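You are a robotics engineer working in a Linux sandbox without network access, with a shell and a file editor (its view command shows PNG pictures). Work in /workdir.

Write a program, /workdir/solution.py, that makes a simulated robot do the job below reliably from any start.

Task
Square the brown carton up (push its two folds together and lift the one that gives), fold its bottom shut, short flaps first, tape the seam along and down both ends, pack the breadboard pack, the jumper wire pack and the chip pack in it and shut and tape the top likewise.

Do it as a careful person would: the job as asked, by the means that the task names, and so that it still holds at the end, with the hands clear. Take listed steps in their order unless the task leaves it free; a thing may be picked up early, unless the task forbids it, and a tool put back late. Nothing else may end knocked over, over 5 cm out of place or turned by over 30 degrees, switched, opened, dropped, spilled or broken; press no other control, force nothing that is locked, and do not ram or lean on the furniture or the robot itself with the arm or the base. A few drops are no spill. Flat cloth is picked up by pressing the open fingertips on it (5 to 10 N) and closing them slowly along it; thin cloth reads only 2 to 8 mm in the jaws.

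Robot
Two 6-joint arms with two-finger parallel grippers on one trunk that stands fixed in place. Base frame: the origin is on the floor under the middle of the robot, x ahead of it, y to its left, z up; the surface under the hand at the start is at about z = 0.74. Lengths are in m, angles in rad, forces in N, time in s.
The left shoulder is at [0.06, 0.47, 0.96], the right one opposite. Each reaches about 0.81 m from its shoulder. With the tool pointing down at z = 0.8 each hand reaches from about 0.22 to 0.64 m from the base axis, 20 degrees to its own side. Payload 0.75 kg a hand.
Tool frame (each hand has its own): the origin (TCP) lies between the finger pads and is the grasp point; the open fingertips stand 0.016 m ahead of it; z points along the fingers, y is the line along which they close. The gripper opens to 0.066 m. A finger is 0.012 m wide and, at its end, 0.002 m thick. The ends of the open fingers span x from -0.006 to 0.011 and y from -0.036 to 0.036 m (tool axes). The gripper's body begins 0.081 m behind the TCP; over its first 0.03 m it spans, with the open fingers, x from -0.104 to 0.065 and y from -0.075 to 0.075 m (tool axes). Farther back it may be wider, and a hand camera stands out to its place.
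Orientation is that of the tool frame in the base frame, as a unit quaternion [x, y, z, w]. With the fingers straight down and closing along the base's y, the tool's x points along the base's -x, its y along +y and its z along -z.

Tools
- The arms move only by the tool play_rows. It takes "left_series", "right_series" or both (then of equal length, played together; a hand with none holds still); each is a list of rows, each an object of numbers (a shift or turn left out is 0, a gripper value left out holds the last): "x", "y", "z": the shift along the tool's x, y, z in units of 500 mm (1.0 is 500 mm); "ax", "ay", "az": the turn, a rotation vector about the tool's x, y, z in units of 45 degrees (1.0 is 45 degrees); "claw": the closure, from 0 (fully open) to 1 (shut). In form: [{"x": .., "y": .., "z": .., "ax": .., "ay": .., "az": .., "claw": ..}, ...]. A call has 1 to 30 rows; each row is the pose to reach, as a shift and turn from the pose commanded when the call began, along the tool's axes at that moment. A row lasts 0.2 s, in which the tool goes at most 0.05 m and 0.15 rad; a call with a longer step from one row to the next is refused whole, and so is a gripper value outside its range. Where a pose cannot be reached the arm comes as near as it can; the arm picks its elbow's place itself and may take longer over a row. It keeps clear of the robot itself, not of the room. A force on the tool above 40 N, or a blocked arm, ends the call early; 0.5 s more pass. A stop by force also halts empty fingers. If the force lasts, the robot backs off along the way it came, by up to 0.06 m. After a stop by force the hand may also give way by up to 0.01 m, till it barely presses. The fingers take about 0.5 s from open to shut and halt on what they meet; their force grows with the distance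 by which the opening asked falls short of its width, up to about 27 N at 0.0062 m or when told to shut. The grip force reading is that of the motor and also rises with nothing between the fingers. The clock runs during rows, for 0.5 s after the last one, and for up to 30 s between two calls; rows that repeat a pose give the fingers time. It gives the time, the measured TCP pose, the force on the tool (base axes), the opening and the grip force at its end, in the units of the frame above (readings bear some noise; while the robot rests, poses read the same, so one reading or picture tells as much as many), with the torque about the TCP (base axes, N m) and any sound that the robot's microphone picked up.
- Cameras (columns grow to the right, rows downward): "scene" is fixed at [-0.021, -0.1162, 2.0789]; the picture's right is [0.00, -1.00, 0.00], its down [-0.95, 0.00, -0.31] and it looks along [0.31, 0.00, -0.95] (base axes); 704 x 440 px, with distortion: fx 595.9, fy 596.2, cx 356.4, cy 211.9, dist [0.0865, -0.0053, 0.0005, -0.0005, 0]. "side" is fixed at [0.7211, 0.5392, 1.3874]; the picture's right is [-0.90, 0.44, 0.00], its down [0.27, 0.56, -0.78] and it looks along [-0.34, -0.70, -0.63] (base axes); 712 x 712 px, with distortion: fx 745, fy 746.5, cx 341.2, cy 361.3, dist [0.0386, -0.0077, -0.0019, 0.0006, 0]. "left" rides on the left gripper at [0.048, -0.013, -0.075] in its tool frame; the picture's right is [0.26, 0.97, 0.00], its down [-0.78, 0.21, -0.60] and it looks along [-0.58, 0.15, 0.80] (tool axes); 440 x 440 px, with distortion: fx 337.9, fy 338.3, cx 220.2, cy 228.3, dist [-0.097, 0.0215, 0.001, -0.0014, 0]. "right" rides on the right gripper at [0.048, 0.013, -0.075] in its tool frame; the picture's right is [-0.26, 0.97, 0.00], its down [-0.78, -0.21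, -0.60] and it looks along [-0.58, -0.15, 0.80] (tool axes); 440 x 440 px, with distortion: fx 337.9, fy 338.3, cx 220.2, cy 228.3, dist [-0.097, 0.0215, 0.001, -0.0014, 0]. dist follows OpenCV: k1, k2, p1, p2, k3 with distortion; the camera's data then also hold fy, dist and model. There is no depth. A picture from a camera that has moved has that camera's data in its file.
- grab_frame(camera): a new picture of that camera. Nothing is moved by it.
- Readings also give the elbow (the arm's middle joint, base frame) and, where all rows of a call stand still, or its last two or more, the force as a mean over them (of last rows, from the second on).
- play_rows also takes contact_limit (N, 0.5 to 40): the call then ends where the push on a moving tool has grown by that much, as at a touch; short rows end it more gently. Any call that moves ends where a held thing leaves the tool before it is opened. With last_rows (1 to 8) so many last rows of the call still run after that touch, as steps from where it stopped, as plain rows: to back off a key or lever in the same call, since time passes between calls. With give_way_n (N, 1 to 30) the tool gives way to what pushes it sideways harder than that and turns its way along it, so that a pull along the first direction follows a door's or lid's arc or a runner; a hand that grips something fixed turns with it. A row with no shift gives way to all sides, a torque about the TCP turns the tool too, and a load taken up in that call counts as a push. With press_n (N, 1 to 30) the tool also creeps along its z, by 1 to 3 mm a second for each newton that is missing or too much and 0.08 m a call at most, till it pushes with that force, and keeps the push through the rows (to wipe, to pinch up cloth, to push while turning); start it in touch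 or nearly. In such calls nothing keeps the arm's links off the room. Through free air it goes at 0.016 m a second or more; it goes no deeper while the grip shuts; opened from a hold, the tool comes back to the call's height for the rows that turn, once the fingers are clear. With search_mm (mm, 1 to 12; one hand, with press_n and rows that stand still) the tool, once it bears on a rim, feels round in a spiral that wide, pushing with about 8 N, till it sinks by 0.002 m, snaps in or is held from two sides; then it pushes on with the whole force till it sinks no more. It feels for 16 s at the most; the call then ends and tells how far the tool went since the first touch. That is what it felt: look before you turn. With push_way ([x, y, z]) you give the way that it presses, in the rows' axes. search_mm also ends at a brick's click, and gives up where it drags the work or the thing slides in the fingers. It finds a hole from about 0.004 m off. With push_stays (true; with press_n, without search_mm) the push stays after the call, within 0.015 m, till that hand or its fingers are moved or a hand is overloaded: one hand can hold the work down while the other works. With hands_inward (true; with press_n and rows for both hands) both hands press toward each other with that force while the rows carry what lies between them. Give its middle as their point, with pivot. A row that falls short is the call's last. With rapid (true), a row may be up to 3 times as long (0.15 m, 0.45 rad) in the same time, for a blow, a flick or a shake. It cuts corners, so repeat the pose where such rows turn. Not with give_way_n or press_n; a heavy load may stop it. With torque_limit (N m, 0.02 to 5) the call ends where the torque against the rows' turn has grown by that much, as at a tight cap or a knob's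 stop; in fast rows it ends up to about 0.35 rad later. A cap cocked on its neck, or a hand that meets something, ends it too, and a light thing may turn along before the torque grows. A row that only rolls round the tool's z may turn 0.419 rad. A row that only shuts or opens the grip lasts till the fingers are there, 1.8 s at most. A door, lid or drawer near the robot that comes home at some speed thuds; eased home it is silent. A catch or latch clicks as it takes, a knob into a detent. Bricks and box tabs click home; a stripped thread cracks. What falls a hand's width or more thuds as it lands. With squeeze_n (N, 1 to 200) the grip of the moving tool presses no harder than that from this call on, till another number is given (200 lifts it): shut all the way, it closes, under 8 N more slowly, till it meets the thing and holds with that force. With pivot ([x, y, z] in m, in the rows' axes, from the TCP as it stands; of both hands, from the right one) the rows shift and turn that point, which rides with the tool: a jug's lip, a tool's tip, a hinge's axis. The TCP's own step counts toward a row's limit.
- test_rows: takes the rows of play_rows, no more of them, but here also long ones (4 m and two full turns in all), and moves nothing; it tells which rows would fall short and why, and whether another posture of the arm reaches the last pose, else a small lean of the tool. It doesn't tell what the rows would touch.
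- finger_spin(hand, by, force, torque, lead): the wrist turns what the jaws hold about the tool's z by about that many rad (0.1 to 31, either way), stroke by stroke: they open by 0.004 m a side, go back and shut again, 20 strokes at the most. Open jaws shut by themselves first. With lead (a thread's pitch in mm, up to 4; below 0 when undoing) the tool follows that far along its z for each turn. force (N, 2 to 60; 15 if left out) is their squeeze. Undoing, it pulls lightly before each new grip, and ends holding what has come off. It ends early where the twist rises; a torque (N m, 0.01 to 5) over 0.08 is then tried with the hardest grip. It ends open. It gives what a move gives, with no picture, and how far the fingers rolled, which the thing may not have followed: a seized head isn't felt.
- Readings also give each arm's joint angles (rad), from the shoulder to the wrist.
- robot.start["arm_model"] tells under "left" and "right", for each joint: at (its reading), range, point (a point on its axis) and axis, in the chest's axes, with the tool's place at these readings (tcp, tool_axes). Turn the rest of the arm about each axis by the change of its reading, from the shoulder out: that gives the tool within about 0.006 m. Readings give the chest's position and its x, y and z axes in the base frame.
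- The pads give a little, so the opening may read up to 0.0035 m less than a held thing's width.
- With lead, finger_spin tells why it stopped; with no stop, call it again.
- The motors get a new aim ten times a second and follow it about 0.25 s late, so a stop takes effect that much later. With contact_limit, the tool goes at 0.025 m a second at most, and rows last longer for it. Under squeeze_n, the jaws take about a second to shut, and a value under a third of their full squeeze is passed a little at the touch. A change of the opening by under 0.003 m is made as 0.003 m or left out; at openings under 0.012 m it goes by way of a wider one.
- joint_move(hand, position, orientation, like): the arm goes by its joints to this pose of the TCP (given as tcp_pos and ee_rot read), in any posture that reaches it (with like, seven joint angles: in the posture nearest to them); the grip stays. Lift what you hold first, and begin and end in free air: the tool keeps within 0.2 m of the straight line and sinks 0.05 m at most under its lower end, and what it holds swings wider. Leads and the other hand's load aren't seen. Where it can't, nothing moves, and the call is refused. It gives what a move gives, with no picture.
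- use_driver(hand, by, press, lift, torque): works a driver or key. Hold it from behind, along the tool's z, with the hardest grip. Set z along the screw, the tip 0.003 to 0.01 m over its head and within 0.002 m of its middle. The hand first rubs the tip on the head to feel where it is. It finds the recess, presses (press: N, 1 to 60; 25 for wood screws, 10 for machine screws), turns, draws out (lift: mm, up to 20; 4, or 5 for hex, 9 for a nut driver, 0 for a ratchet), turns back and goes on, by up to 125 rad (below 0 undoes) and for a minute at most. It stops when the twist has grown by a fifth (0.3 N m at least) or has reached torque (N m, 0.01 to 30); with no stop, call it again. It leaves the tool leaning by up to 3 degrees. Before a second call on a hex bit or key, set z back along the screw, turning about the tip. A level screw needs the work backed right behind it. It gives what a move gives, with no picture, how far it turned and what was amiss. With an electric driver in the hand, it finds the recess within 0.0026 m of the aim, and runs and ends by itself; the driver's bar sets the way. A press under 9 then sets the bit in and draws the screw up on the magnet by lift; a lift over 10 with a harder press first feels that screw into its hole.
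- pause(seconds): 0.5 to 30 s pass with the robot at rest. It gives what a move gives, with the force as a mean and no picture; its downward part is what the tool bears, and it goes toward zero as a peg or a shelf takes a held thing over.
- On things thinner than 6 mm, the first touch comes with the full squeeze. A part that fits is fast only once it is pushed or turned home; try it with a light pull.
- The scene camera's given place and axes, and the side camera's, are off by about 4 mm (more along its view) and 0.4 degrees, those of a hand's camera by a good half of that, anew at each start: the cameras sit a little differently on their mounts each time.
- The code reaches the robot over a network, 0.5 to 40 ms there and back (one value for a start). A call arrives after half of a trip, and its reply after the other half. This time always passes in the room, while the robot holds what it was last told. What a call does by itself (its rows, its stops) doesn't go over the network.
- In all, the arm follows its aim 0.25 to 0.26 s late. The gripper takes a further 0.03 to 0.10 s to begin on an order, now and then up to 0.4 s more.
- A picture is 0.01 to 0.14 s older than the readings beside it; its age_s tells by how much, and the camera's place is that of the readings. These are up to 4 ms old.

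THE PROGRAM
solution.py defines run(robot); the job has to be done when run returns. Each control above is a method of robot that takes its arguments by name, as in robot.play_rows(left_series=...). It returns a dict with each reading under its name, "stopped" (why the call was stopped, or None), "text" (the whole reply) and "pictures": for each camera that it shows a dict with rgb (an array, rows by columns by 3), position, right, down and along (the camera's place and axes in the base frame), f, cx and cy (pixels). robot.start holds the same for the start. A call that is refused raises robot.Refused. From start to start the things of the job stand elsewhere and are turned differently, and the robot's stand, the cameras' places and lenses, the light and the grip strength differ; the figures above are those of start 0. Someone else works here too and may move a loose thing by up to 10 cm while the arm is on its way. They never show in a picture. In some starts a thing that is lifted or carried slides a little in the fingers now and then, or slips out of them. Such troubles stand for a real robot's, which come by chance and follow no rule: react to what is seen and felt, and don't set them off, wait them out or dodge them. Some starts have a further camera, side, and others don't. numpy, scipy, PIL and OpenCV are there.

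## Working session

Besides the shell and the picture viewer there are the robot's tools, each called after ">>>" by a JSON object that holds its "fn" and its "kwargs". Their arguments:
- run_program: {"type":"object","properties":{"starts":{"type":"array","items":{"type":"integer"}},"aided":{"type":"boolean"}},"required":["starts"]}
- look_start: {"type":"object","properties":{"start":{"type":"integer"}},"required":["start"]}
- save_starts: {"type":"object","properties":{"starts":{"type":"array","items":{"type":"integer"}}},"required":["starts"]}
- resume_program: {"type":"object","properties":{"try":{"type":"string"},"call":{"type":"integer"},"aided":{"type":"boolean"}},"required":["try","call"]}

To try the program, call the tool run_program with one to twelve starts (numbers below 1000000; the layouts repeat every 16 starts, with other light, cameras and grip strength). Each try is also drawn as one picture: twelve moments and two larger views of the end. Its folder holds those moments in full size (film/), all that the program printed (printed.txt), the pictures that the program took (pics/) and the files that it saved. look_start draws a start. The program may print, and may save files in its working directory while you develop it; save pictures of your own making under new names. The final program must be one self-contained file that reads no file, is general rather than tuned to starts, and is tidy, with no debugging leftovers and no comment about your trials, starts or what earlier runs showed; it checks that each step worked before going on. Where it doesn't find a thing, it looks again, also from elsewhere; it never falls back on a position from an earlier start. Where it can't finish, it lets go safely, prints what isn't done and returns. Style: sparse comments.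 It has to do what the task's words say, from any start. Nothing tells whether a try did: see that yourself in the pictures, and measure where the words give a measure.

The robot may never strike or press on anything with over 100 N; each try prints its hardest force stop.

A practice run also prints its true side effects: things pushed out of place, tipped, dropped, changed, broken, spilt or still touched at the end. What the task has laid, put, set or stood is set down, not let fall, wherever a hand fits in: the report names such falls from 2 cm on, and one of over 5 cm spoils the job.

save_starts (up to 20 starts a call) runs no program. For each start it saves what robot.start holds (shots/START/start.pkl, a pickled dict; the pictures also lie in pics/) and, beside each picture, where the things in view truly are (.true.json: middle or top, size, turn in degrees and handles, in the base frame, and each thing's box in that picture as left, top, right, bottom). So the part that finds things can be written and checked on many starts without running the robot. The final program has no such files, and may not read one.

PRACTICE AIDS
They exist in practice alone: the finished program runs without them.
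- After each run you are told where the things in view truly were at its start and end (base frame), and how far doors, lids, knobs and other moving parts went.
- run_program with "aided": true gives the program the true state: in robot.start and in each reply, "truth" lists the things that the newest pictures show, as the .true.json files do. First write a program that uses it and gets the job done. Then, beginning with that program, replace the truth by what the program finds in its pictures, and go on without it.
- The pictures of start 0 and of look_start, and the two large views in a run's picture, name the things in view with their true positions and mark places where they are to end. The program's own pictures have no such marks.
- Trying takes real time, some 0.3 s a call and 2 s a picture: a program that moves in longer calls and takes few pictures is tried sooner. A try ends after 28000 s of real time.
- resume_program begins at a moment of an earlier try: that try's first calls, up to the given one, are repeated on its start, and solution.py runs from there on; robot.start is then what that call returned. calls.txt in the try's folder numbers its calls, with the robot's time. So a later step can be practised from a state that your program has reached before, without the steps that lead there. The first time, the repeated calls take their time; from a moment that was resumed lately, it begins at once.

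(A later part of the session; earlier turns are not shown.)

>>> {"fn": "resume_program", "kwargs": {"try": "103_start72", "call": 538, "aided": true}}

```text
start 72: the program ran to its end; ended at 1350 s after 382 calls; force stops 0; side effects: none; picture: runs/104_start72/film.png
truly, at the start (base frame, m): brown carton middle [0.365, -0.11, 0.742], turned -90.0 degrees; breadboard pack middle [0.532, 0.141, 0.75], turned 54.0 degrees; brown carton inside top [0.32, -0.11, 0.813], turned -90.0 degrees; jumper wire pack middle [0.375, 0.053, 0.753], turned -130.0 degrees; chip pack middle [0.423, 0.187, 0.752], turned 165.0 degrees; brown carton back wall middle [0.365, -0.25, 0.751], turned to 178.0 degrees (shut 90.0, open 0.0); brown carton back bottom flap middle [0.279, -0.25, 0.751], turned to 0.0 degrees (shut 90.0, open 0.0); brown carton back top flap middle [0.451, -0.25, 0.751], turned to 0.0 degrees (shut 90.0, open 0.0); brown carton left wall middle [0.365, -0.08, 0.748], turned to 2.0 degrees (shut 90.0, open 0.0); brown carton left bottom flap middle [0.283, -0.08, 0.748], turned to 0.0 degrees (shut 90.0, open 0.0); brown carton front bottom flap middle [0.279, -0.11, 0.742], turned to 0.0 degrees (shut 90.0, open 0.0); brown carton front top flap middle [0.451, -0.11, 0.742], turned to 0.0 degrees (shut 90.0, open 0.0); brown carton left top flap middle [0.447, -0.08, 0.748], turned to 0.0 degrees (shut 90.0, open 0.0); red tape gun middle [0.414, -0.461, 0.769], turned 10.0 degrees; red meter lead middle [0.57, 0.408, 0.806]; black meter lead middle [0.577, 0.406, 0.806]
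truly, at the end (base frame, m): brown carton middle [0.392, -0.09, 0.792], turned -53.0 degrees; breadboard pack middle [0.355, -0.122, 0.754], turned 38.0 degrees; brown carton inside top [0.335, -0.133, 0.748], turned -53.0 degrees; jumper wire pack middle [0.346, -0.127, 0.777], turned -142.0 degrees; chip pack middle [0.341, -0.13, 0.802], turned -142.0 degrees; red tape gun middle [0.43, -0.466, 0.769], turned 8.0 degrees; brown carton right top flap middle [0.376, -0.189, 0.839], turned to 90.0 degrees (shut 90.0, open 0.0); brown carton back top flap middle [0.309, -0.159, 0.843], turned to 90.0 degrees (shut 90.0, open 0.0); brown carton back wall middle [0.281, -0.181, 0.792], turned to 92.2 degrees (shut 90.0, open 0.0); brown carton right wall middle [0.398, -0.217, 0.792], turned to 87.8 degrees (shut 90.0, open 0.0); brown carton front top flap middle [0.364, -0.111, 0.843], turned to 90.3 degrees (shut 90.0, open 0.0); brown carton left top flap middle [0.297, -0.082, 0.839], turned to 90.0 degrees (shut 90.0, open 0.0); brown carton left wall middle [0.275, -0.054, 0.792], turned to 87.8 degrees (shut 90.0, open 0.0); brown carton back bottom flap middle [0.309, -0.159, 0.742], turned to 90.0 degrees (shut 90.0, open 0.0); red meter lead middle [0.57, 0.408, 0.806]; black meter lead middle [0.577, 0.406, 0.806]
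truly, parts that move: brown carton back wall turns from 90 (shut) to 0 (open) degrees: 178 at the start, 45 to 178 on the way, 92.2 at the end; brown carton back bottom flap turns from 90 (shut) to 0 (open) degrees: 0 at the start, -0.7 to 90.4 on the way, 90 at the end; brown carton back top flap turns from 90 (shut) to 0 (open) degrees: 0 at the start, -1 to 90.4 on the way, 90 at the end; brown carton left wall turns from 90 (shut) to 0 (open) degrees: 2 at the start, 2 to 135 on the way, 87.8 at the end; brown carton left bottom flap turns from 90 (shut) to 0 (open) degrees: 0 at the start, 0 to 136.9 on the way, 89.7 at the end; brown carton front bottom flap turns from 90 (shut) to 0 (open) degrees: 0 at the start, -0.9 to 90.4 on the way, 90 at the end; brown carton front top flap turns from 90 (shut) to 0 (open) degrees: 0 at the start, -3.3 to 90.4 on the way, 90.3 at the end; brown carton left top flap turns from 90 (shut) to 0 (open) degrees: 0 at the start, 0 to 131.4 on the way, 90 at the end
!!@597 a move was stopped: stopped in row 5 (right hand): the held thing left [('start_strip', 1703), ('swing', 387)]
!!@634 the roller has missed the flaps [('seal', 1837), ('end_strip', 1717)]
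!!@713 the roller has missed the flaps [('seal', 1837), ('end_strip', 1717)]
!!@790 the roller has missed the flaps [('seal', 1837), ('end_strip', 1717)]
```

```bash
cd /workdir && cat runs/104_start72/printed.txt | tail -30; cut -c1-220 runs/104_start72/dev.txt | tail -120
```

```text
!!@597 a move was stopped: stopped in row 5 (right hand): the held thing left [('start_strip', 1703), ('swing', 387)]
!!@634 the roller has missed the flaps [('seal', 1837), ('end_strip', 1717)]
!!@713 the roller has missed the flaps [('seal', 1837), ('end_strip', 1717)]
!!@790 the roller has missed the flaps [('seal', 1837), ('end_strip', 1717)]
== close2 538
[top] 338,-137 y39 s90 90,90,90,90 T.............. err -0,2,1 <@580> bbf=90 btf=90 fbf=90 ftf=90 lbf=90 ltf=90 lw=88 rtf=90 | 393,-92,792 y-52 t90 
<gun@583> ('454,-445', 'y10 s0') true 420,-462,769 y9 t0 err -0,-1
thudSTOP@597 stopped in row 5 (right hand): the held thing left the tool; the comma
Trying again: a move was stopped: stopped in row 5 (right hand): the held thing left the tool; the commanded pose is now the measured one.
!!@597 a move was stopped: stopped in row 5 (right hand): the held thing left [('start_strip', 1703), ('swing', 387)]
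<gun@608> ('491,-369', 'y24 s0') true 462,-393,769 y24 t0 err 0,-1
roller 1,0,-1
<-141,-47,-52@624> ro 9,-137,-32 sl 0,1,-1 e 3,3,13 P -1,1,4 w18 | -1,-1,0 38
<-124,-47,-52@625> ro 6,-121,-44 sl -0,1,-1 e 1,4,2 P -1,2,6 w18 | -1,-1,0 38
~<-120,-47,-52@626> ro 3,-118,-50 sl -1,0,1 e -0,5,3 P -1,7,5 w21 | -1,-1,0 38
snap~<-115,-46,-52@627> ro 0,-118,-59 sl -2,-1,5 e -1,4,0 P -2,7,5 w30 | -1,-1,0 38
<-111,-34,-52@628> ro -2,-118,-56 sl -5,-2,10 e -1,3,-2 P -2,6,6 w46 | -1,-1,0 38
snap~<-108,-20,-52@629> ro -1,-118,-39 sl -6,-5,13 e 1,-0,-1 P -2,7,6 w58 | -1,-1,0 38
<-109,-6,-52@630> ro 5,-117,-24 sl -7,-5,13 e 2,0,1 P -2,9,6 w58 | -1,-1,0 38
<-116,24,-28@631> ro 42,-105,30 sl 1,5,2 e 1,2,-0 P -3,2,6 w24 | -1,-1,0 38
<-90,22,19@633> ro 19,-98,15 sl 2,4,1 e 0,-4,-2 P 0,1,3 w21 | -1,-1,0 38
<-90,12,18@634> ro 18,-113,4 sl 2,5,4 e -3,-10,-5 P -0,3,-0 w30 | -1,-1,0 38
Trying again: the roller has missed the flaps.
!!@634 the roller has missed the flaps [('seal', 1837), ('end_strip', 1717)]
snap[top] 338,-129 y39 s87 53,82,52,80 T.........#.... err 1,-0,1 <@662> btf=53 ftf=53 ltf=89 lw=88 rbf=90 rtf=89 | 392,-82,792 y-52 t90 
[top] 338,-138 y36 s90 90,90,90,90 T.........##... err -1,2,0 <@685> bbf=90 btf=90 fbf=90 ftf=90 lbf=90 ltf=90 lw=88 rbf=90 rtf=90 | 395,-95,792 y-54 t90 
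<gun@688> ('462,-445', 'y10 s0') true 428,-462,769 y10 t0 err 0,-1
roller 0,0,-0
<-141,-47,-52@703> ro 10,-136,-34 sl 0,1,-0 e 3,6,13 P -0,-1,3 w18 | -1,-2,0 36
<-124,-47,-52@704> ro 8,-123,-47 sl 0,1,-1 e 2,2,0 P -2,3,7 w18 | -1,-2,0 36
~<-120,-47,-52@705> ro 7,-118,-50 sl 1,1,2 e 0,6,3 P -2,7,6 w21 | -1,-2,0 36
snap~<-114,-46,-52@706> ro -1,-116,-59 sl -2,-1,4 e 0,5,2 P -2,6,6 w30 | -1,-2,0 36
<-109,-34,-52@707> ro 1,-116,-57 sl -4,-1,10 e -1,4,-2 P -1,6,6 w46 | -1,-2,0 36
snap~<-108,-20,-52@708> ro 2,-117,-40 sl -5,-4,12 e 0,0,-3 P -1,7,7 w55 | -1,-2,0 36
<-108,-6,-52@709> ro 3,-117,-23 sl -7,-5,12 e 1,-0,-0 P -3,6,6 w55 | -1,-2,0 36
<-116,24,-28@710> ro 40,-105,31 sl 1,5,3 e 2,2,1 P -3,2,6 w24 | 0,-1,0 36
<-90,22,19@712> ro 18,-101,17 sl 1,4,1 e 1,-4,-0 P -1,-0,4 w21 | 0,-1,0 36
<-90,12,18@713> ro 15,-113,3 sl 1,5,3 e -4,-11,-5 P -1,2,0 w27 | 0,-1,0 36
Trying again: the roller has missed the flaps.
!!@713 the roller has missed the flaps [('seal', 1837), ('end_strip', 1717)]
snap[top] 335,-122 y36 s87 53,80,52,80 T.........#.... err 0,0,-0 <@741> btf=53 ftf=53 ltf=89 lw=88 rbf=90 rtf=89 | 391,-77,792 y-54 t90 
[top] 338,-139 y37 s90 90,90,90,90 T.........##... err 0,1,1 <@764> bbf=90 btf=90 fbf=90 ftf=90 lbf=90 ltf=90 lw=88 rbf=90 rtf=90 | 394,-96,792 y-54 t90 
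<gun@767> ('460,-442', 'y11 s0') 
roller 0,0,0
<-141,-47,-52@780> ro 8,-137,-32 sl 0,0,-1 e 3,5,14 P -0,1,3 w18 | -0,-0,0 36
<-124,-47,-52@781> ro 5,-123,-47 sl -1,-0,-0 e 1,3,-0 P -2,3,7 w18 | -0,-0,0 36
~<-120,-47,-52@782> ro 4,-117,-48 sl 0,0,1 e -0,7,5 P -3,6,6 w21 | -0,-0,0 36
snap~<-113,-46,-52@783> ro -3,-116,-58 sl -3,-2,5 e 0,4,1 P -2,7,6 w32 | -0,-0,0 36
<-109,-34,-52@784> ro -1,-116,-52 sl -4,-3,10 e -0,2,-2 P -2,6,6 w49 | -0,-0,0 36
snap~<-108,-20,-52@785> ro -1,-116,-35 sl -7,-5,11 e -0,-0,-3 P -2,7,6 w55 | -0,-0,0 36
<-108,-6,-52@786> ro 0,-116,-19 sl -6,-5,11 e -2,0,0 P -3,7,6 w55 | -0,-0,0 36
<-116,24,-28@787> ro 40,-106,31 sl -1,4,3 e 3,1,1 P -3,2,4 w24 | -0,-0,0 36
<-90,22,19@789> ro 19,-95,16 sl 0,4,1 e 1,-3,-1 P 0,0,3 w21 | -0,-0,0 36
<-90,12,18@790> ro 19,-108,7 sl 1,4,2 e -0,-11,-2 P -1,2,-1 w24 | -0,-0,0 36
Trying again: the roller has missed the flaps.
!!@790 the roller has missed the flaps [('seal', 1837), ('end_strip', 1717)]
snap[top] 334,-123 y36 s87 52,80,53,80 T.........##... err 2,-0,0 <@818> btf=53 ftf=53 ltf=89 lw=88 rbf=90 rtf=89 | 389,-78,792 y-54 t90 
[top] 336,-134 y38 s90 90,90,90,90 T.........##... err -0,1,1 <@841> bbf=90 btf=90 fbf=90 ftf=90 lbf=90 ltf=90 lw=88 rbf=90 rtf=90 | 392,-90,792 y-53 t90 
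<gun@844> ('460,-442', 'y11 s0') 
roller 0,0,0
<-141,-47,-52@858> ro 8,-137,-36 sl 0,0,0 e 5,6,13 P -1,0,3 w18 | -0,-1,0 37
<-124,-47,-52@859> ro 4,-123,-46 sl -1,-0,-1 e 2,3,1 P -2,1,6 w18 | -0,-1,0 37
~<-120,-47,-52@860> ro 2,-117,-48 sl -0,-0,1 e -0,7,5 P -2,6,5 w24 | -0,-1,0 37
snap~<-113,-46,-52@861> ro -4,-117,-55 sl -3,-3,5 e -0,2,-0 P -2,8,6 w32 | -0,-1,0 37
snap~<-111,-34,-52@862> ro -3,-117,-51 sl -5,-3,9 e -1,3,-2 P -1,6,8 w46 | -0,-1,0 37
~<-108,-20,-52@863> ro -1,-117,-35 sl -6,-5,11 e -0,-1,-2 P -3,6,7 w52 | -0,-1,0 37
~<-109,-6,-52@864> ro 2,-118,-19 sl -6,-5,12 e 1,-0,1 P -1,8,6 w52 | -0,-1,0 37
<-116,24,-28@865> ro 36,-106,30 sl -0,4,3 e 2,1,1 P -3,2,5 w24 | -0,-1,0 37
<-90,22,19@867> ro 18,-96,17 sl 0,3,1 e 2,-3,-1 P 0,-0,3 w21 | -0,-1,0 37
<-90,12,18@868> ro 18,-94,13 sl 0,2,2 e 5,-0,5 P -2,-1,-10 w21 | -0,-1,0 37
~<-45,12,14@869> ro 5,-61,12 sl -0,-0,3 e 2,-7,3 P 2,3,-7 w27 | -0,-1,0 37
~~<30,12,12@875> ro 6,29,12 sl -2,-2,3 e 4,-0,4 P 1,3,-7 w27 | -0,-1,0 37
~~<96,12,14@876> ro 7,95,12 sl -2,-2,3 e 2,-0,3 P 2,2,-6 w27 | -0,-1,0 37
<120,16,50@877> ro 5,116,10 sl -0,-0,-2 e -7,3,-5 P 2,4,5 w18 | -0,-1,0 37
<126,0,82@878> ro 7,121,-6 sl 0,-0,-2 e 0,-3,2 P 3,6,3 w18 | -0,-1,0 37
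<124,-9,82@879> ro 4,119,-23 sl 0,-0,-2 e -3,-3,-6 P -4,-7,6 w18 | -0,-1,0 37
~<120,-9,82@880> ro 4,116,-27 sl 3,-3,-5 e 3,-8,1 P 1,-1,3 w30 | -0,-1,0 37
~<112,-10,82@881> ro -6,117,-41 sl 7,-9,-13 e -1,-6,-0 P -3,-10,7 w55 | -0,-1,0 37
<108,-21,82@882> ro 4,116,-48 sl 7,-10,-16 e -2,-2,2 P -1,-10,6 w66 | -0,-1,0 37
snap~<108,-34,82@883> ro 8,116,-59 sl 7,-11,-16 e 0,-4,2 P -2,-8,6 w66 | -0,-1,0 37
~<108,-47,82@884> ro 10,116,-74 sl 7,-11,-16 e 1,-6,-1 P -1,-8,5 w66 | -0,-1,0 37
<130,-38,66@885> ro 13,144,-60 sl 8,-10,-16 e 1,1,3 P 3,4,4 w66 | -0,-1,0 37
<144,-20,54@886> ro 8,161,-51 sl 7,-11,-16 e -0,-3,-8 P -3,-3,6 w66 | -0,-1,0 37
<144,20,36@887> ro 17,160,5 sl 6,-7,-13 e -0,2,-3 P -2,-4,4 w55 | -0,-1,0 37
snap<144,70,15@888> ro 23,147,65 sl 4,-4,-6 e 1,8,2 P -1,-3,3 w32 | -0,-1,0 37
<-40,100,15@889> ro 16,-17,95 sl 1,0,-3 e 2,-1,4 P -2,-2,4 w21 | -0,-1,0 37
[top] 336,-134 y37 s90 90,90,90,90 T############## err 0,1,0 <@913> bbf=90 btf=90 ftf=90 ltf=90 lw=88 rtf=90 | 392,-90,792 y-53 t90 
<gun@916> ('464,-450', 'y9 s0') true 430,-466,769 y8 t0 err -1,-1
```

```bash
cd /workdir && cat p/o_tape.py
```

```text
# Handling the tape gun

GUN_TOOL = Ry(-38) @ DOWN
ROLLER = NOSE + V(0.0843, 0.027, -0.026)
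GUN_WEIGHT, GUN_HIGH = UP * 4.5, (V(0.38, -0.42, 1.06), Rz(20) @ GUN_TOOL)
GUN_AT, GUN_TURN_AT = Gun(0.46, -0.46, 10), Gun(0.45, -0.45, 25)


def off_ground(points, room):
    return (points[:, 2] > np.where(points[:, 0] < 0.195, PLATFORM, TABLE) + room).all()


class GunHandling(Folding):
    gun_home, gun_taken, gun_missed = None, False, False

    def close_look(self, x, y, z):
        for q in self.vantages("right", V(np.clip(x, 0.3, 0.55), max(y, -0.5), z), (0.3, 0.26))[:1]:
            self.peer("right", q)
        return self.look("right")

    def find_gun(self):
        """The gun, or None unless two views agree on how it rests."""
        with suppress(Unseen):
            gun = self.search("tape gun", self.spot_gun, ["right"])
            closer, agree = gun.refitted([self.close_look(*gun.c - gun.W[:, 0] * 0.04)], 0.005)
            if agree > (60 if gun.apart(closer)[0] < 0.006 else 150):
                return closer
            self.rest(["right"])

    def followed(self, poses, bend):
        """As many of the poses as the right hand can pass through, clear of the wall, the platform and the carton."""
        R, last = self.right, None
        for k, (p, axes) in enumerate(poses):
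            q, points = R.posture(p, axes, bend), p + HAND_POINTS @ axes.T
            body = points[HAND_POINTS[:, 2] < -0.05]
            easy = R.margin(q) > 0.06 and q[2] > 0.5 and abs(q[3]) < 2.2 and abs(q[4]) > 0.22
            clear = p[0] > (0.25 if p[2] < 0.9 else 0.2) and body[:, 1].min() > self.table_edge - 0.015 and off_ground(body, 0.01)
            if not (easy and clear) or k and np.abs(q - last).max() >= 0.8 or self.carton.holds(points, 0.01).any():
                return poses[:k]
            last = q
        return poses

    def over_gun(self, gun, height):
        """The hand pitches up as far as needed to keep the wrist from going straight."""
        p, R = gun.grip()
        for pitch in np.arange(0, 1 + 400 * height):
            q = self.right.posture(p + UP * height, R @ Ry(-pitch))
            if q is None or q[4] > 0.35:
                break
        return p + UP * height, R @ Ry(-pitch)

    def can_take(self, gun):
        return len(self.followed([self.over_gun(gun, height) for height in (0.045, 0.03, 0.012, 0)], -1)) == 4

    def gun_spot(self):
        return self.gun_home if self.gun_home and self.can_take(self.gun_home) else GUN_AT

    def shut_on_gun(self, gun):
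        self.go({"right": (None, None, 1)}, hold=5)
        self.gun_missed = not 0.018 < self.right.width < (0.05 if gun.tilt else 0.036)
        if self.gun_missed:
            raise Trouble("the fingers missed the tape gun")
        self.gun_home = self.gun_home or gun

    def lay_out_gun(self, goal, good):
        """However the gun has come to rest, work it toward the goal till it lies as is good."""
        for _ in range(9):
            gun = self.find_gun() or self.find_gun()
            if gun is None or gun.on_edge and self.gun_missed:
                self.gun_missed = False
                self.nudge_gun()
            elif gun.tilt == 180 and gun.near(GUN_TURN_AT):
                self.turn_gun(gun)
            elif gun.tilt:
                self.move_gun(gun, GUN_TURN_AT)
            elif good(gun):
                return gun
            else:
                self.move_gun(gun, goal)
        raise Trouble("the tape gun does not lie as it should")

    def take_gun(self):
        gun = self.lay_out_gun(self.gun_spot(), self.can_take)
        self.swing({"right": GUN_HIGH})
        self.swing({"right": (*self.over_gun(gun, 0.045), 0)}, bend=-1)
        again, agree = gun.refitted([self.look(), self.look("right")])
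        if agree < 30 or gun.apart(again)[0] > 0.006:
            raise Trouble("the tape gun has been moved")
        self.steer({"right": self.over_gun(gun, 0.012)})
        self.steer({"right": self.over_gun(gun, 0)}, step=0.006)
        self.settle(["right"], 0.001)
        self.shut_on_gun(gun)
        self.gun_taken, self.gun_width, self.roller = True, self.right.width, ROLLER
        self.steer({"right": self.over_gun(gun, 0.045)}, brace={"right": GUN_WEIGHT})
        self.swing({"right": GUN_HIGH})

    def holds_gun(self):
        self.gun_taken &= self.right.width > 0.004
        return self.gun_taken

    def return_gun(self):
        R, spot = self.right, self.gun_spot()
        R.use(np.zeros(3))
        self.swing({"right": GUN_HIGH})
        self.swing({"right": self.over_gun(spot, 0.045)}, bend=-1)
        for height in (0.035, 0.025, 0.016, 0.008, 0.001):
            self.steer({"right": self.over_gun(spot, height)}, brace={"right": GUN_WEIGHT})
            if R.push[2] < -8:
                break
        R.relax()
        self.gun_taken = False
        self.go({"right": (None, None, 0)}, hold=3)
        self.go({"right": self.over_gun(spot, 0.055)})
        self.rest(["right"])

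    def move_gun(self, gun, goal):
        """Draw the gun toward the goal, as far as one grasp allows. One that stands on edge is tipped over on the way."""
        if abs(gun.apart(goal)[1]) > 60:
            goal = GUN_AT
        ways, on_edge = [], gun.on_edge
        leans = product((0, 15, -15), (-gun.tilt / 2, gun.tilt / 2)) if on_edge else [(lean, lean) for lean in (0, 15, -15, 30, -30)]
        for (first, last), pitch, spin, bend in product(leans, (-10, 10, -38, -55), (0, 180), (1, -1)):
            poses = [gun.toward(goal, part).grip(0.105 + 0.03 * on_edge, pitch, first + (last - first) * part ** 3, spin)
                     for part in np.linspace(0, 1, 13)]
            p, R = poses[0]
            ways.append((self.followed([(p + UP * 0.04 - R[:, 2] * 0.04, R), (p + UP * 0.04, R)] + poses, bend), bend))
        poses, bend = max(ways, key=lambda way: len(way[0]))
        if len(poses) < 5:
            return self.nudge_gun()
        self.swing({"right": (*poses[0], 0.25)}, bend=bend)
        for pose in poses[1:3]:
            self.steer({"right": pose}, step=0.01)
        self.shut_on_gun(gun)
        self.go({"right": [(p + UP * (0.002 + 0.01 * on_edge), R) for p, R in poses[3:]]}, 0.012)
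        self.steer({"right": ()})
        self.go({"right": (None, None, 0.25)}, hold=3)
        self.go({"right": (self.right.at + UP * 0.04,)}, 0.015)
        self.rest(["right"])

    def turn_gun(self, gun):
        """Lift the gun by its tail till it hangs, spin it round, and lay it down nose first."""
        (tail, R), ahead = gun.grip(0.165, 0, 0, 180), gun.W[:, 0]
        arc = lambda angle: tail + 0.28 * (UP * sin(angle) + ahead * (1 - cos(angle)))
        self.swing({"right": (tail + UP * 0.05, R, 0.25)})
        self.steer({"right": (tail + UP * 0.012,)})
        self.steer({"right": (tail,)}, step=0.006)
        self.shut_on_gun(gun)
        self.go({"right": [(arc(20),), (arc(40),), (arc(55),), (arc(55) + UP * 0.08,)]}, 0.015)
        self.swing({"right": (self.right.at, gun.W @ DOWN)})
        self.go({"right": (None, gun.W @ Ry(-45) @ DOWN)})
        self.go({"right": [(arc(angle), gun.W @ Ry(-0.8 * angle) @ DOWN) for angle in (55, 40, 20, 2)]}, 0.015)
        self.go({"right": (None, None, 0.25)}, hold=3)
        self.go({"right": (tail + UP * 0.08,)})
        self.rest(["right"])

    def nudge_gun(self):
        """Feel along the line of sight for the gun's roll, press on it and draw it aside, so that it falls flat."""
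        self.rest(["right"])
        found = self.search("tape gun", self.spot_roll, ["right"])
        roll, ray, handle = self.spot_roll(self.close_look(*found[0])) or found
        toward, across = capped((GUN_AT.c - roll) * (1, 1, 0) / 0.1, 1), np.cross(UP, handle)
        aside = unit(toward + across * np.copysign(1, across @ toward))
        line = [roll + UP * 0.03 + ray * (z - roll[2] - 0.03) / ray[2] for z in np.arange(1.04, 0.765, -0.02)]
        passed = lambda R, way: self.followed([(p - R[:, 2] * 0.016, R) for p in way], 1)
        turns = product((0, -15, -30, -45, 15), (-10, -30, 10), (0, 90, -90, 45, -45))
        R = max((Rx(lean) @ Ry(pitch) @ DOWN @ Rz(spin) for lean, pitch, spin in turns), key=lambda R: len(passed(R, line)))
        last = len(passed(R, line)) - 1
        if last < 4:
            raise Trouble("the tape gun is out of reach")
        first = 6 * (last > 8)
        self.right.use(V(0, 0, 0.016))
        self.swing({"right": (line[0], R, 1)})
        self.steer({"right": (line[first],)})
        self.feel(["right"], ray, 4.0, np.linalg.norm(line[last] - line[first]), 0.005)
        way = [self.right.pos + aside * 0.02 * k for k in range(5)]
        for p in way[:len(passed(R, way))]:
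            self.steer({"right": (p,)}, {"right": -UP * 8}, step=0.008, by_force=False)
        self.right.relax()
        self.go({"right": (V(*self.right.at[:2], 1.04),)})
        self.rest(["right"])


# Taping

WALL, TAPE_AT = ENDS + ROLLER_RADIUS, V(0.34, -0.135, 38)


class Taping(GunHandling):
    def pried(self, most=1):
        """How far the gun has forced the jaws apart, in units of 2 mm."""
        return np.clip((self.right.width - self.gun_width) / 0.002, 0, most)

    def roller_pose(self, box, u, z, lean):
        """The gun over the seam, leaning back by `lean` or as far as there is room; z counts from the shut flaps.
        The aim makes up for how it swerves under load, and for its turn in the jaws when it pries them apart.
        Further strips run a little beside the first."""
        R, way = self.right, np.sign(ENDS - u)
        held = rv(self.pried((2, 2, 1)) * V(0.063 * way, 0.07 - 0.025 * way, -0.13 * way)) @ GUN_TOOL
        R.use(held.T @ self.roller)
        swerve = {"bottom": 0.002, "top": 0.005}[box.end] * (1 + (u > 0.08) * (1 - z / 0.06)) + (0, 0.007, -0.005)[self.strips % 3]
        at, axes = box.at(u, swerve, z + 0.002), box.W @ np.column_stack([-UP, -Y, -X]) @ Rz(lean) @ held
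        q, points = R.posture(at - axes @ R.tip, axes, -1), at + (HAND_POINTS - R.tip) @ axes.T
        if lean > 50 and not (R.margin(q) > 0.1 and q[2] > 0.55 and off_ground(points, 0.012)):
            return self.roller_pose(box, u, z, lean - 2)
        return at, axes

    def roll(self, box, u, z, lean, ahead=0.0, down=0.0, step=0.008):
        """Move the roller, pressing with these forces, or less if the jaws give."""
        press = box.u * ahead * (1 - 0.2 * self.pried()) - UP * down * (1 - 0.4 * self.pried())
        self.steer({"right": self.roller_pose(box, u, z, lean)}, brace={"right": GUN_WEIGHT + press}, step=step)
        if not self.holds_gun():
            raise Trouble("the tape gun has slipped out")

    def run_wall(self, box, side, lean, heights):
        """Roll along an end wall. The aim follows the wall as it is felt, which keeps the push even."""
        R, u = self.right, WALL + 0.004
        for z in heights:
            self.roll(box, side * u, z, lean, -side * 5.5)
            u = np.clip(side * (R.pos - box.c) @ box.u, WALL - 0.008, WALL + 0.008)
            R.at = R.at + box.u * ((R.pos - R.at) @ box.u)

    def lift_off(self, way):
        """The left hand rises clear of the flaps before it goes its way, or it would drag the carton along."""
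        self.left.relax()
        self.go({"left": (self.left.at + UP * 0.013,)}, 0.005)
        self.go({"left": (self.left.at + way,)}, 0.015)

    def hold_aside(self, box):
        """The left hand leaves the seam and holds the carton by the far flap."""
        L = self.left
        self.lift_off(UP * 0.016 + box.u * 0.06)
        L.use(V(0.011, 0, 0.016))
        spot = box.at(0.05, 0.05, 0.005)
        self.swing({"left": (spot + UP * 0.03, box.W @ Rz(-65) @ leaning("left", 45) @ Rz(90), 1)})
        self.steer({"left": (spot + UP * 0.006,)})
        self.steer({"left": (spot,)}, {"left": -UP * 16}, by_force=False)

    def find_roller(self):
        """The gun may have slid in the fingers. A little is made up for."""
        R, view = self.right, self.look()
        axes = R.axes @ GUN_TOOL.T
        pivot = R.tcp - axes[:, 0] * 0.05
        placed = lambda points, pitch, slide: pivot + (points + V(0.1343 + slide, 0.027, -0.026)) @ (axes @ Ry(pitch)).T
        model = lambda *pose: {"roll": placed(GUN_TAPE, *pose)}
        fits = [fitted([view], model, (pitch, 0), (8, 0.008), 0.03) for pitch in range(0, 60, 12)]
        (pitch, slide), agree = max(fits, key=lambda fit: fit[1])
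        if agree < 50:
            return
        if abs(pitch) > 7 or abs(slide) > 0.015:
            raise Trouble("the tape gun has slid in the fingers")
        shift = (placed(NOSE, pitch, slide) - R.tcp) @ axes - ROLLER
        self.roller = ROLLER + shift - capped(shift, 0.004)

    def start_strip(self, box):
        """Fetch the gun and run the tape up the right end. The gun points at the wall, so that it can't pry the jaws."""
        self.take_gun()
        self.swing({"right": self.roller_pose(box, -WALL - 0.04, 0.07, -45)})
        self.find_roller()
        self.roll(box, -WALL - 0.025, -0.047, -52, step=0.02)
        self.roll(box, -WALL - 0.008, -0.047, -52)
        self.run_wall(box, -1, -52, (-0.047, -0.046, -0.034, -0.02, -0.006))
        return True

    def end_strip(self, box):
        """Run the tape along the seam and down the left end, cut it, and put the gun back."""
        self.roll(box, -WALL, 0.024, -28)
        self.bend_over("right", *self.roller_pose(box, 0.004 - ENDS, 0.026, 20), -1)
        self.roll(box, 0.014 - ENDS, 0.022, 19)
        self.roll(box, 0.014 - ENDS, ROLLER_RADIUS, 18, 1, 6)
        if self.right.push[2] > -1.5:
            raise Trouble("the roller has missed the flaps")
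        self.roll(box, -0.045, ROLLER_RADIUS, 14, 1, 7)
        self.hold_aside(box)
        self.roll(box, 0.03, ROLLER_RADIUS, 12, 1, 7)
        self.roll(box, ENDS - 0.008, ROLLER_RADIUS, 14, 1, 7)
        self.roll(box, WALL + 0.004, 0.016, 50, 1)
        self.roll(box, WALL + 0.01, 0, 82)
        # The first touch is the firmest, so it goes to the first bare piece.
        bare = -0.009 - 0.016 * np.argmin(box.tape[11:])
        self.roll(box, WALL + 0.008, bare, 82)
        self.run_wall(box, 1, 82, [bare, bare - 0.001] + [z for z in (-0.021, -0.034, -0.047) if z < bare])
        self.roll(box, WALL + 0.014, -0.038, 66)
        for z, lean, step in ((-0.02, 54, 0.006), (0.02, 36, 0.009), (0.07, 15, 0.012)):
            self.roll(box, WALL + 0.028, z, lean, step=step)
        self.roll(box, -0.04, 0.1, 15, step=0.025)
        self.strips += 1
        self.return_gun()
        self.lift_off(UP * 0.035 + box.u * 0.09 + box.v * 0.07)
        self.rest(["left"])
```

```bash
cd /workdir && cut -c1-200 runs/103_start72/dev.txt | grep -n -A200 "== close" | grep -v "^.*<gun" | head -150; diff dev/p_v2/o_tape.py p/o_tape.py
```

```text
19:== close 238
20-[bottom] 348,-135 y36 s94 90,90,90,90 T.............. err -1,1,-0 <@280> bbf=90 btf=6 fbf=90 ftf=-3 lbf=90 lw=88 rbf=90 | 289,-175,861 y-54 t90 
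22-roller 1,0,-2
23-<-141,-47,-52@300> ro 8,-140,-34 sl 1,1,-0 e 3,4,12 P -0,0,3 w18 | 0,-1,-1 36
24-<-124,-47,-52@301> ro 3,-124,-44 sl -0,1,-0 e 1,3,3 P -1,3,7 w18 | 0,-1,-1 36
25-~<-120,-47,-52@302> ro 3,-118,-46 sl 1,1,1 e 0,6,4 P -2,8,5 w21 | 0,-1,-1 36
26-<-114,-46,-52@303> ro 7,-118,-49 sl 1,1,3 e 0,2,1 P -2,7,5 w24 | 0,-1,-1 36
27-<-113,-34,-52@304> ro 6,-118,-48 sl -1,1,6 e -1,4,-2 P -3,6,6 w35 | 0,-1,-1 36
28-~<-109,-20,-52@305> ro 10,-118,-33 sl -3,-1,10 e 1,-1,-3 P -2,6,6 w46 | 0,-1,-1 36
29-~<-110,-6,-52@306> ro 9,-118,-17 sl -4,-1,10 e 0,-1,-1 P 0,5,8 w46 | 0,-1,-1 36
30-<-116,24,-28@307> ro 28,-103,36 sl 0,3,2 e 2,2,2 P -1,0,6 w21 | 0,-1,-1 36
31-<-90,22,19@309> ro 10,-96,19 sl 2,2,1 e 2,-2,-0 P -1,0,3 w18 | 0,-1,-1 36
32-~<-90,12,18@310> ro 9,-93,13 sl 1,2,1 e 3,3,2 P 0,-2,-9 w21 | 2,-1,-1 36
33-~<-45,12,14@311> ro 1,-55,12 sl -1,-0,1 e -0,-9,2 P 2,1,-7 w21 | 2,-1,-1 36
34-~~<30,12,12@317> ro 1,26,12 sl -1,-1,1 e 1,-3,2 P 1,2,-6 w21 | -2,-1,-1 36
35-~~<96,12,14@318> ro -0,92,12 sl -2,-1,1 e 2,-2,2 P 3,3,-8 w21 | -2,-1,-1 36
36-<120,16,50@319> ro -7,125,8 sl 0,-1,-1 e -7,6,-6 P 2,5,5 w18 | -2,-2,-1 36
37-<126,0,82@320> ro -3,119,-1 sl -0,-1,-1 e -1,-5,2 P 3,6,4 w18 | -2,-2,-1 36
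38-<124,-9,82@321> ro -3,122,-12 sl -0,-1,-1 e -1,-1,2 P 4,7,4 w18 | -2,-2,-1 36
39-~<120,-9,82@322> ro -6,115,-24 sl 2,-3,-5 e 1,-9,0 P -0,-3,4 w27 | -2,-2,-1 36
40-<111,-10,82@323> ro -6,113,-31 sl 4,-4,-8 e -1,-1,-4 P -5,-12,6 w38 | -2,-2,-1 36
41-<110,-21,82@324> ro -6,114,-33 sl 5,-7,-10 e 0,2,-3 P -3,-12,5 w44 | -2,-2,-1 36
42-<112,-34,82@325> ro -4,114,-38 sl 6,-6,-11 e 0,-0,7 P 3,2,3 w44 | -2,-2,-1 36
43-~<111,-47,82@326> ro -5,114,-52 sl 5,-7,-10 e -0,0,4 P 1,-2,3 w44 | -2,-2,-1 36
44-<130,-38,66@327> ro -6,132,-54 sl 6,-7,-10 e 0,-2,-8 P -3,-7,7 w44 | -2,-2,-1 36
45-<144,-20,54@328> ro -6,150,-33 sl 5,-7,-10 e 2,-0,-5 P -3,-5,5 w44 | -2,-2,-1 36
46-<144,20,36@329> ro -5,153,14 sl 5,-6,-10 e -0,2,-1 P -3,-5,4 w44 | -2,-2,-1 36
47-snap<144,70,15@330> ro 14,140,69 sl -1,1,-5 e 2,4,0 P -2,-3,3 w27 | -2,-2,-1 36
48-<-40,100,15@331> ro 10,-25,102 sl 0,0,-2 e 0,-0,6 P -3,-2,3 w21 | -2,-2,-1 36
49-[bottom] 348,-137 y36 s94 90,90,90,90 T############## err 1,-0,-0 <@351> bbf=90 fbf=90 lbf=90 lw=88 rbf=90 | 287,-177,861 y-54 t90 
51-== flip 355
52-[bottom] 342,-77 y2 s94 80,90,90,90 T############## err -0,1,-0 <@376> bbf=90 fbf=90 lbf=90 lw=88 rbf=90 | 270,-78,861 y-88 t90 
53-[top] 366,-81 y-3 s87 1,3,1,3 T.............. err 0,0,0 <@410> lbf=90 lw=88 | 438,-82,792 y-93 t90 
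54-== load 410
55-[top] 370,12 y-3 s87 2,-1,1,6 T.............. err 1,3,0 <@431> bbf=90 lbf=90 lw=88 | 441,9,792 y-93 t90 
56-<pick@439> brea 373,563,810 0 -0,-22 ('23,0,7', 0)
57-[top] 372,11 y-3 s87 1,-1,0,5 T.............. err 2,3,-0 <@457> bbf=90 lbf=90 lw=88 | 443,8,792 y-93 t90 
58-<pick@465> jump 374,476,813 0 0,-17 ('21,-0,9', 0)
59-[top] 373,12 y-3 s87 1,-1,1,6 T.............. err 2,3,-0 <@485> bbf=90 lbf=90 lw=88 | 443,8,792 y-93 t90 
60-<pick@495> chip 371,389,812 0 0,-17 ('18,1,9', 1)
61-[top] 373,12 y-3 s87 1,-1,1,6 T.............. err 2,3,-0 <@515> bbf=90 lbf=90 lw=88 | 443,8,792 y-93 t90 
62-== short2 519
63-[top] 365,12 y-5 s86 0,75,1,75 T.............. err 0,-1,0 <@538> bbf=90 fbf=90 lbf=90 ltf=66 lw=88 rtf=67 | 437,9,792 y-95 t90 
64:== close2 538
65-[top] 339,-139 y39 s90 90,90,90,90 T.............. err 0,1,1 <@580> bbf=90 btf=90 fbf=90 ftf=90 lbf=90 ltf=90 lw=88 rbf=90 rtf=90 | 394,-93,792 y-52 t90 
67-thudSTOP@597 stopped in row 5 (right hand): the held thing left the tool; the comma
68-Trying again: a move was stopped: stopped in row 5 (right hand): the held thing left the tool; the commanded pose is now the measured one.
69-!!@597 a move was stopped: stopped in row 5 (right hand): the held thing left [('start_strip', 1703), ('swing', 387)]
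71-roller 0,0,0
72-<-141,-47,-52@621> ro 5,-137,-36 sl 1,-1,0 e 5,5,13 P -1,1,4 w18 | -1,-1,0 38
73-<-124,-47,-52@622> ro -3,-122,-46 sl -0,-1,-1 e -1,2,0 P -2,2,7 w18 | -1,-1,0 38
74-~<-120,-47,-52@623> ro -4,-118,-49 sl -1,-2,2 e 1,7,4 P -3,6,5 w24 | -1,-1,0 38
75-snap~<-114,-46,-52@624> ro -3,-118,-56 sl -2,-3,5 e -1,0,-1 P -2,8,7 w32 | -1,-1,0 38
76-snap~<-113,-34,-52@625> ro -4,-118,-47 sl -4,-4,8 e -0,1,-2 P -3,6,7 w44 | -1,-2,0 38
77-<-112,-20,-52@626> ro -1,-118,-31 sl -6,-5,10 e 1,-1,-1 P -2,6,7 w49 | -1,-2,0 38
78-<-113,-6,-52@627> ro -1,-118,-15 sl -6,-5,10 e 2,-0,1 P -1,4,6 w49 | -1,-2,0 38
79-<-116,24,-28@628> ro 23,-103,30 sl -2,1,3 e 1,1,0 P -3,2,5 w24 | -1,-2,0 38
80-<-90,22,19@630> ro 8,-94,16 sl 1,1,1 e 0,-2,-1 P -0,0,3 w21 | -1,-2,0 38
81-~<-90,12,18@631> ro 8,-93,13 sl 0,-0,1 e 3,0,5 P 1,-1,-11 w21 | -1,-2,0 38
82-~<-45,12,14@632> ro 1,-60,12 sl -1,-2,3 e 3,-7,3 P 0,2,-8 w24 | -1,-2,0 38
83-~~<30,12,12@638> ro 0,27,12 sl -2,-2,2 e 2,-1,4 P 1,3,-8 w24 | -1,-2,0 38
84-~~<96,12,14@639> ro 5,91,13 sl -2,-2,3 e 3,-2,4 P 1,3,-8 w24 | -1,-2,0 38
85-<120,16,50@640> ro -2,119,9 sl -1,-1,-1 e -7,5,-6 P 2,2,4 w18 | -1,-2,0 38
86-<126,0,82@641> ro 1,118,-2 sl -0,-1,-1 e -1,-4,3 P 4,6,2 w18 | -1,-2,0 38
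87-<124,-9,82@642> ro 2,118,-19 sl 0,-1,-1 e -1,-3,-5 P -4,-6,7 w18 | -1,-2,0 38
88-~<120,-9,82@643> ro -4,116,-29 sl 3,-4,-6 e 2,-10,1 P -3,-9,6 w32 | -1,-2,0 38
89-<110,-10,82@644> ro -14,116,-40 sl 7,-10,-14 e -0,-5,-1 P -3,-9,6 w58 | -1,-2,0 38
90-<108,-21,82@645> ro -13,115,-42 sl 7,-11,-14 e -1,-1,0 P -2,-9,6 w58 | -1,-2,0 38
91-<108,-34,82@646> ro -12,116,-56 sl 8,-11,-14 e -0,-3,0 P -3,-8,6 w58 | -1,-2,0 38
92-<108,-47,82@647> ro -11,115,-67 sl 7,-11,-14 e -0,-3,0 P -2,-8,5 w58 | -1,-2,0 38
93-<130,-38,66@648> ro -10,143,-56 sl 7,-11,-14 e 1,2,3 P 3,4,2 w58 | -1,-2,0 38
94-<144,-20,54@649> ro -11,155,-43 sl 7,-11,-14 e 1,-2,-5 P -3,-5,5 w58 | -1,-2,0 38
95-<144,20,36@650> ro 1,156,7 sl 3,-5,-12 e 1,3,-2 P -3,-5,4 w52 | -1,-2,0 38
96-<144,70,15@651> ro 9,138,64 sl 1,-1,-6 e 1,4,2 P -2,-3,3 w30 | -1,-2,0 38
97-snap<-40,100,15@652> ro 9,-26,90 sl -1,-1,-1 e 1,-2,2 P -3,-1,3 w18 | -0,-2,0 38
98-[top] 340,-139 y38 s90 90,90,90,90 T############.. err 1,1,0 <@676> bbf=90 btf=90 ftf=90 ltf=90 lw=88 rtf=90 | 394,-94,792 y-52 t90 
100-STOP@694 stopped in row 10 (right hand): the held thing left the tool; the comm
101-Trying again: a move was stopped: stopped in row 10 (right hand): the held thing left the tool; the commanded pose is now the measured one.
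102-!!@694 a move was stopped: stopped in row 10 (right hand): the held thing lef [('start_strip', 1702), ('take_gun', 1541), ('swing', 387)]
104-moved 711
106-roller 0,0,0
107-<-141,-47,-52@727> ro 15,-136,-34 sl 0,0,-1 e 4,5,12 P -1,-0,3 w18 | -1,-2,0 38
108-<-124,-47,-52@728> ro 10,-122,-46 sl 0,0,-0 e -1,3,2 P -2,2,6 w18 | -1,-2,0 38
109-~snap~<-120,-47,-52@729> ro 7,-118,-56 sl -2,-1,3 e 0,8,4 P -2,7,6 w27 | -1,-2,0 38
110-<-112,-46,-52@730> ro 6,-117,-55 sl -4,-4,6 e 2,-1,0 P -2,8,6 w35 | -1,-2,0 38
111-<-113,-34,-52@731> ro 8,-117,-48 sl -4,-4,9 e -1,1,-4 P -2,6,6 w44 | -1,-2,0 38
112-<-112,-20,-52@732> ro 8,-117,-29 sl -5,-5,10 e 1,-1,0 P -2,6,6 w46 | -1,-2,0 38
113-<-113,-6,-52@733> ro 6,-118,-17 sl -5,-5,10 e -1,0,-1 P -1,3,7 w46 | -1,-2,0 38
114-<-116,24,-28@734> ro 36,-102,32 sl -1,2,2 e 1,1,1 P -3,2,5 w24 | -1,-2,0 38
115-snap<-90,22,19@736> ro 21,-95,15 sl 1,2,1 e 1,-4,-2 P 0,1,3 w21 | -1,-2,0 38
116-<-90,12,18@737> ro 21,-95,13 sl 1,1,2 e 5,-2,4 P -2,0,-11 w21 | -1,-2,0 38
117-<-45,12,14@738> ro 19,-65,13 sl -0,1,4 e 2,-8,3 P -1,2,-7 w27 | -1,-2,0 38
118-<30,12,12@744> ro 19,25,12 sl -2,0,4 e 1,-1,4 P -1,2,-6 w27 | -1,-2,0 38
119-~<96,12,14@745> ro -7,55,14 sl -5,-10,6 e 6,-31,-0 P -0,3,-4 w41 | -1,-2,0 38
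120-<120,16,50@746> ro 4,110,27 sl -0,-5,-2 e -4,8,-1 P 2,4,4 w18 | -1,-2,0 38
121-<126,0,82@747> ro -5,124,-3 sl -0,-5,-1 e -1,-2,3 P 4,5,3 w18 | -1,-2,0 38
122-<124,-9,82@748> ro -3,120,-17 sl -0,-5,-1 e 0,-3,-3 P -4,-5,7 w18 | -1,-2,0 38
123-~<120,-9,82@749> ro -11,117,-29 sl 3,-9,-6 e 2,-12,-1 P -3,-8,7 w32 | -1,-2,0 38
124-<109,-10,82@750> ro -20,116,-34 sl 7,-14,-12 e -1,-4,-0 P -3,-8,7 w52 | -1,-2,0 38
125-<108,-21,82@751> ro -21,116,-36 sl 6,-16,-12 e -1,-1,1 P -4,-8,6 w52 | -1,-2,0 38
126-<108,-34,82@752> ro -17,116,-51 sl 7,-15,-13 e -0,-2,-0 P -2,-8,6 w52 | -1,-2,0 38
127-<108,-47,82@753> ro -18,117,-63 sl 6,-16,-13 e -1,-3,1 P -2,-8,6 w52 | -1,-2,0 38
128-<130,-38,66@754> ro -14,145,-52 sl 7,-15,-13 e 2,4,2 P 2,4,4 w52 | -1,-2,0 38
129-<144,-20,54@755> ro -17,153,-38 sl 6,-15,-13 e 1,-4,-6 P -4,-5,5 w52 | -1,-2,0 38
130-<144,20,36@756> ro -2,153,10 sl 1,-8,-11 e 1,2,-2 P -2,-4,4 w46 | -2,-2,0 38
131-<144,70,15@757> ro 13,138,66 sl -2,-2,-5 e 0,5,3 P -3,-3,3 w27 | -2,-2,0 38
132-snap<-40,100,15@758> ro 17,-22,96 sl 0,-1,-3 e 0,-1,4 P -3,-2,4 w24 | -2,-2,0 38
133-[top] 340,-141 y38 s90 90,90,90,90 T############.. err 1,1,0 <@782> bbf=90 btf=89 ftf=90 ltf=90 lw=88 rtf=90 | 395,-95,792 y-52 t90 
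135-roller 0,0,0
136-<-141,-47,-52@806> ro 1,-136,-37 sl -0,-0,-0 e 4,6,12 P -0,-0,4 w18 | -1,-2,0 38
137-<-124,-47,-52@807> ro -6,-121,-46 sl -0,-1,-1 e -1,3,1 P -2,3,6 w18 | -1,-2,0 38
138-~<-120,-47,-52@808> ro -5,-118,-49 sl -0,-1,1 e 0,5,3 P -2,7,6 w21 | -1,-2,0 38
139-snap~<-115,-46,-52@809> ro -9,-119,-57 sl -2,-3,4 e 0,2,0 P -2,7,5 w30 | -1,-2,0 38
140-<-113,-34,-52@810> ro -8,-117,-46 sl -4,-4,7 e 0,0,-3 P -2,7,6 w38 | -1,-2,0 38
141-snap~<-113,-20,-52@811> ro -6,-118,-30 sl -6,-5,9 e 1,-1,-1 P -3,6,7 w46 | -1,-2,0 38
142-<-114,-6,-52@812> ro -8,-118,-15 sl -5,-5,10 e 0,0,1 P -1,3,6 w46 | -1,-2,0 38
143-~<-116,24,-28@813> ro 24,-104,31 sl -0,2,3 e 2,-0,0 P -3,2,4 w24 | -1,-2,0 38
144-<-90,22,19@815> ro 7,-96,15 sl 1,2,1 e 0,-3,-1 P -0,1,4 w21 | -1,-2,0 38
145-<-90,12,18@816> ro 8,-97,15 sl 0,1,2 e 6,-2,7 P -1,-0,-13 w21 | -1,-2,0 38
146-~<-45,12,14@817> ro 2,-65,14 sl -1,-1,4 e 4,-8,4 P 0,2,-8 w27 | -1,-2,0 38
147-~~~<30,12,12@823> ro 2,52,14 sl -1,-3,-1 e 2,5,4 P 1,2,-6 w18 | -1,-2,0 38
148-~~<96,12,14@824> ro 3,90,14 sl 1,-2,0 e 5,-3,4 P 0,3,-10 w18 | -1,-2,0 38
149-<120,16,50@825> ro -7,124,5 sl 1,-1,-1 e -6,4,-5 P 3,3,4 w18 | -1,-2,0 38
150-<126,0,82@826> ro -1,120,-3 sl -0,-0,-1 e -3,-4,3 P 3,5,3 w18 | -1,-2,0 38
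151-<124,-9,82@827> ro -1,118,-19 sl 0,-1,-1 e -1,-4,-5 P -4,-5,7 w18 | -1,-2,0 38
152-<120,-9,82@828> ro -1,116,-24 sl 2,-2,-4 e 1,-7,1 P -4,-8,6 w27 | -1,-2,0 38
153-~<113,-10,82@829> ro -9,116,-36 sl 6,-6,-11 e -0,-5,-0 P -3,-9,6 w49 | -1,-2,0 38
154-<108,-21,82@830> ro -7,116,-41 sl 7,-8,-14 e -1,1,0 P -3,-10,5 w58 | -1,-2,0 38
155-<109,-34,82@831> ro -8,115,-53 sl 7,-8,-13 e -0,-1,1 P -2,-7,6 w58 | -1,-2,0 38
156-<108,-47,82@832> ro -7,116,-68 sl 7,-9,-14 e -0,-2,-0 P -2,-8,6 w58 | -1,-2,0 38
157-<130,-38,66@833> ro -6,143,-55 sl 7,-9,-14 e 1,3,4 P 2,4,3 w58 | -1,-2,0 38
158-<144,-20,54@834> ro -9,154,-44 sl 7,-9,-14 e 0,-3,-7 P -3,-5,5 w58 | -1,-2,0 38
159-<144,20,36@835> ro 1,158,6 sl 4,-4,-12 e 1,2,-2 P -3,-4,4 w52 | -1,-2,0 38
160-snap<144,70,15@836> ro 8,138,65 sl 1,-1,-5 e 2,5,2 P -2,-3,4 w27 | -1,-2,0 38
161-<-40,100,15@837> ro 6,-18,95 sl 1,-1,-5 e 2,-3,3 P -4,-2,3 w27 | -1,-2,0 38
162-[top] 341,-142 y38 s90 90,90,90,90 T############## err 0,1,-0 <@856> bbf=90 btf=89 ftf=90 ltf=90 lw=88 rtf=90 | 396,-97,792 y-52 t90 
16c16
<     gun_home, gun_taken = None, False
---
>     gun_home, gun_taken, gun_missed = None, False, False
62c62,63
<         if not 0.018 < self.right.width < 0.036:
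---
>         self.gun_missed = not 0.018 < self.right.width < (0.05 if gun.tilt else 0.036)
>         if self.gun_missed:
70c71,72
<             if gun is None:
---
>             if gun is None or gun.on_edge and self.gun_missed:
>                 self.gun_missed = False
120c122
<         ways, on_edge = [], gun.tilt % 180 == 90
---
>         ways, on_edge = [], gun.on_edge
123c125
<             poses = [gun.toward(goal, part).grip(0.105, pitch, first + (last - first) * part ** 3, spin)
---
>             poses = [gun.toward(goal, part).grip(0.105 + 0.03 * on_edge, pitch, first + (last - first) * part ** 3, spin)
189,191c191,193
<     def pried(self):
<         """How far the gun has forced the jaws apart, from 0 to 1."""
<         return np.clip((self.right.width - self.gun_width) / 0.002, 0, 1)
---
>     def pried(self, most=1):
>         """How far the gun has forced the jaws apart, in units of 2 mm."""
>         return np.clip((self.right.width - self.gun_width) / 0.002, 0, most)
198c200
<         held = rv(self.pried() * V(0.07 * way, 0.07, -0.13 * way)) @ GUN_TOOL
---
>         held = rv(self.pried((2, 2, 1)) * V(0.063 * way, 0.07 - 0.025 * way, -0.13 * way)) @ GUN_TOOL
209c211
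<         press = (box.u * ahead - UP * down) * (1 - 0.4 * self.pried())
---
>         press = box.u * ahead * (1 - 0.2 * self.pried()) - UP * down * (1 - 0.4 * self.pried())
278,279c280,283
<         self.roll(box, WALL + 0.008, -0.009, 82)
<         self.run_wall(box, 1, 82, (-0.009, -0.01, -0.021, -0.034, -0.047))
---
>         # The first touch is the firmest, so it goes to the first bare piece.
>         bare = -0.009 - 0.016 * np.argmin(box.tape[11:])
>         self.roll(box, WALL + 0.008, bare, 82)
>         self.run_wall(box, 1, 82, [bare, bare - 0.001] + [z for z in (-0.021, -0.034, -0.047) if z < bare])
```

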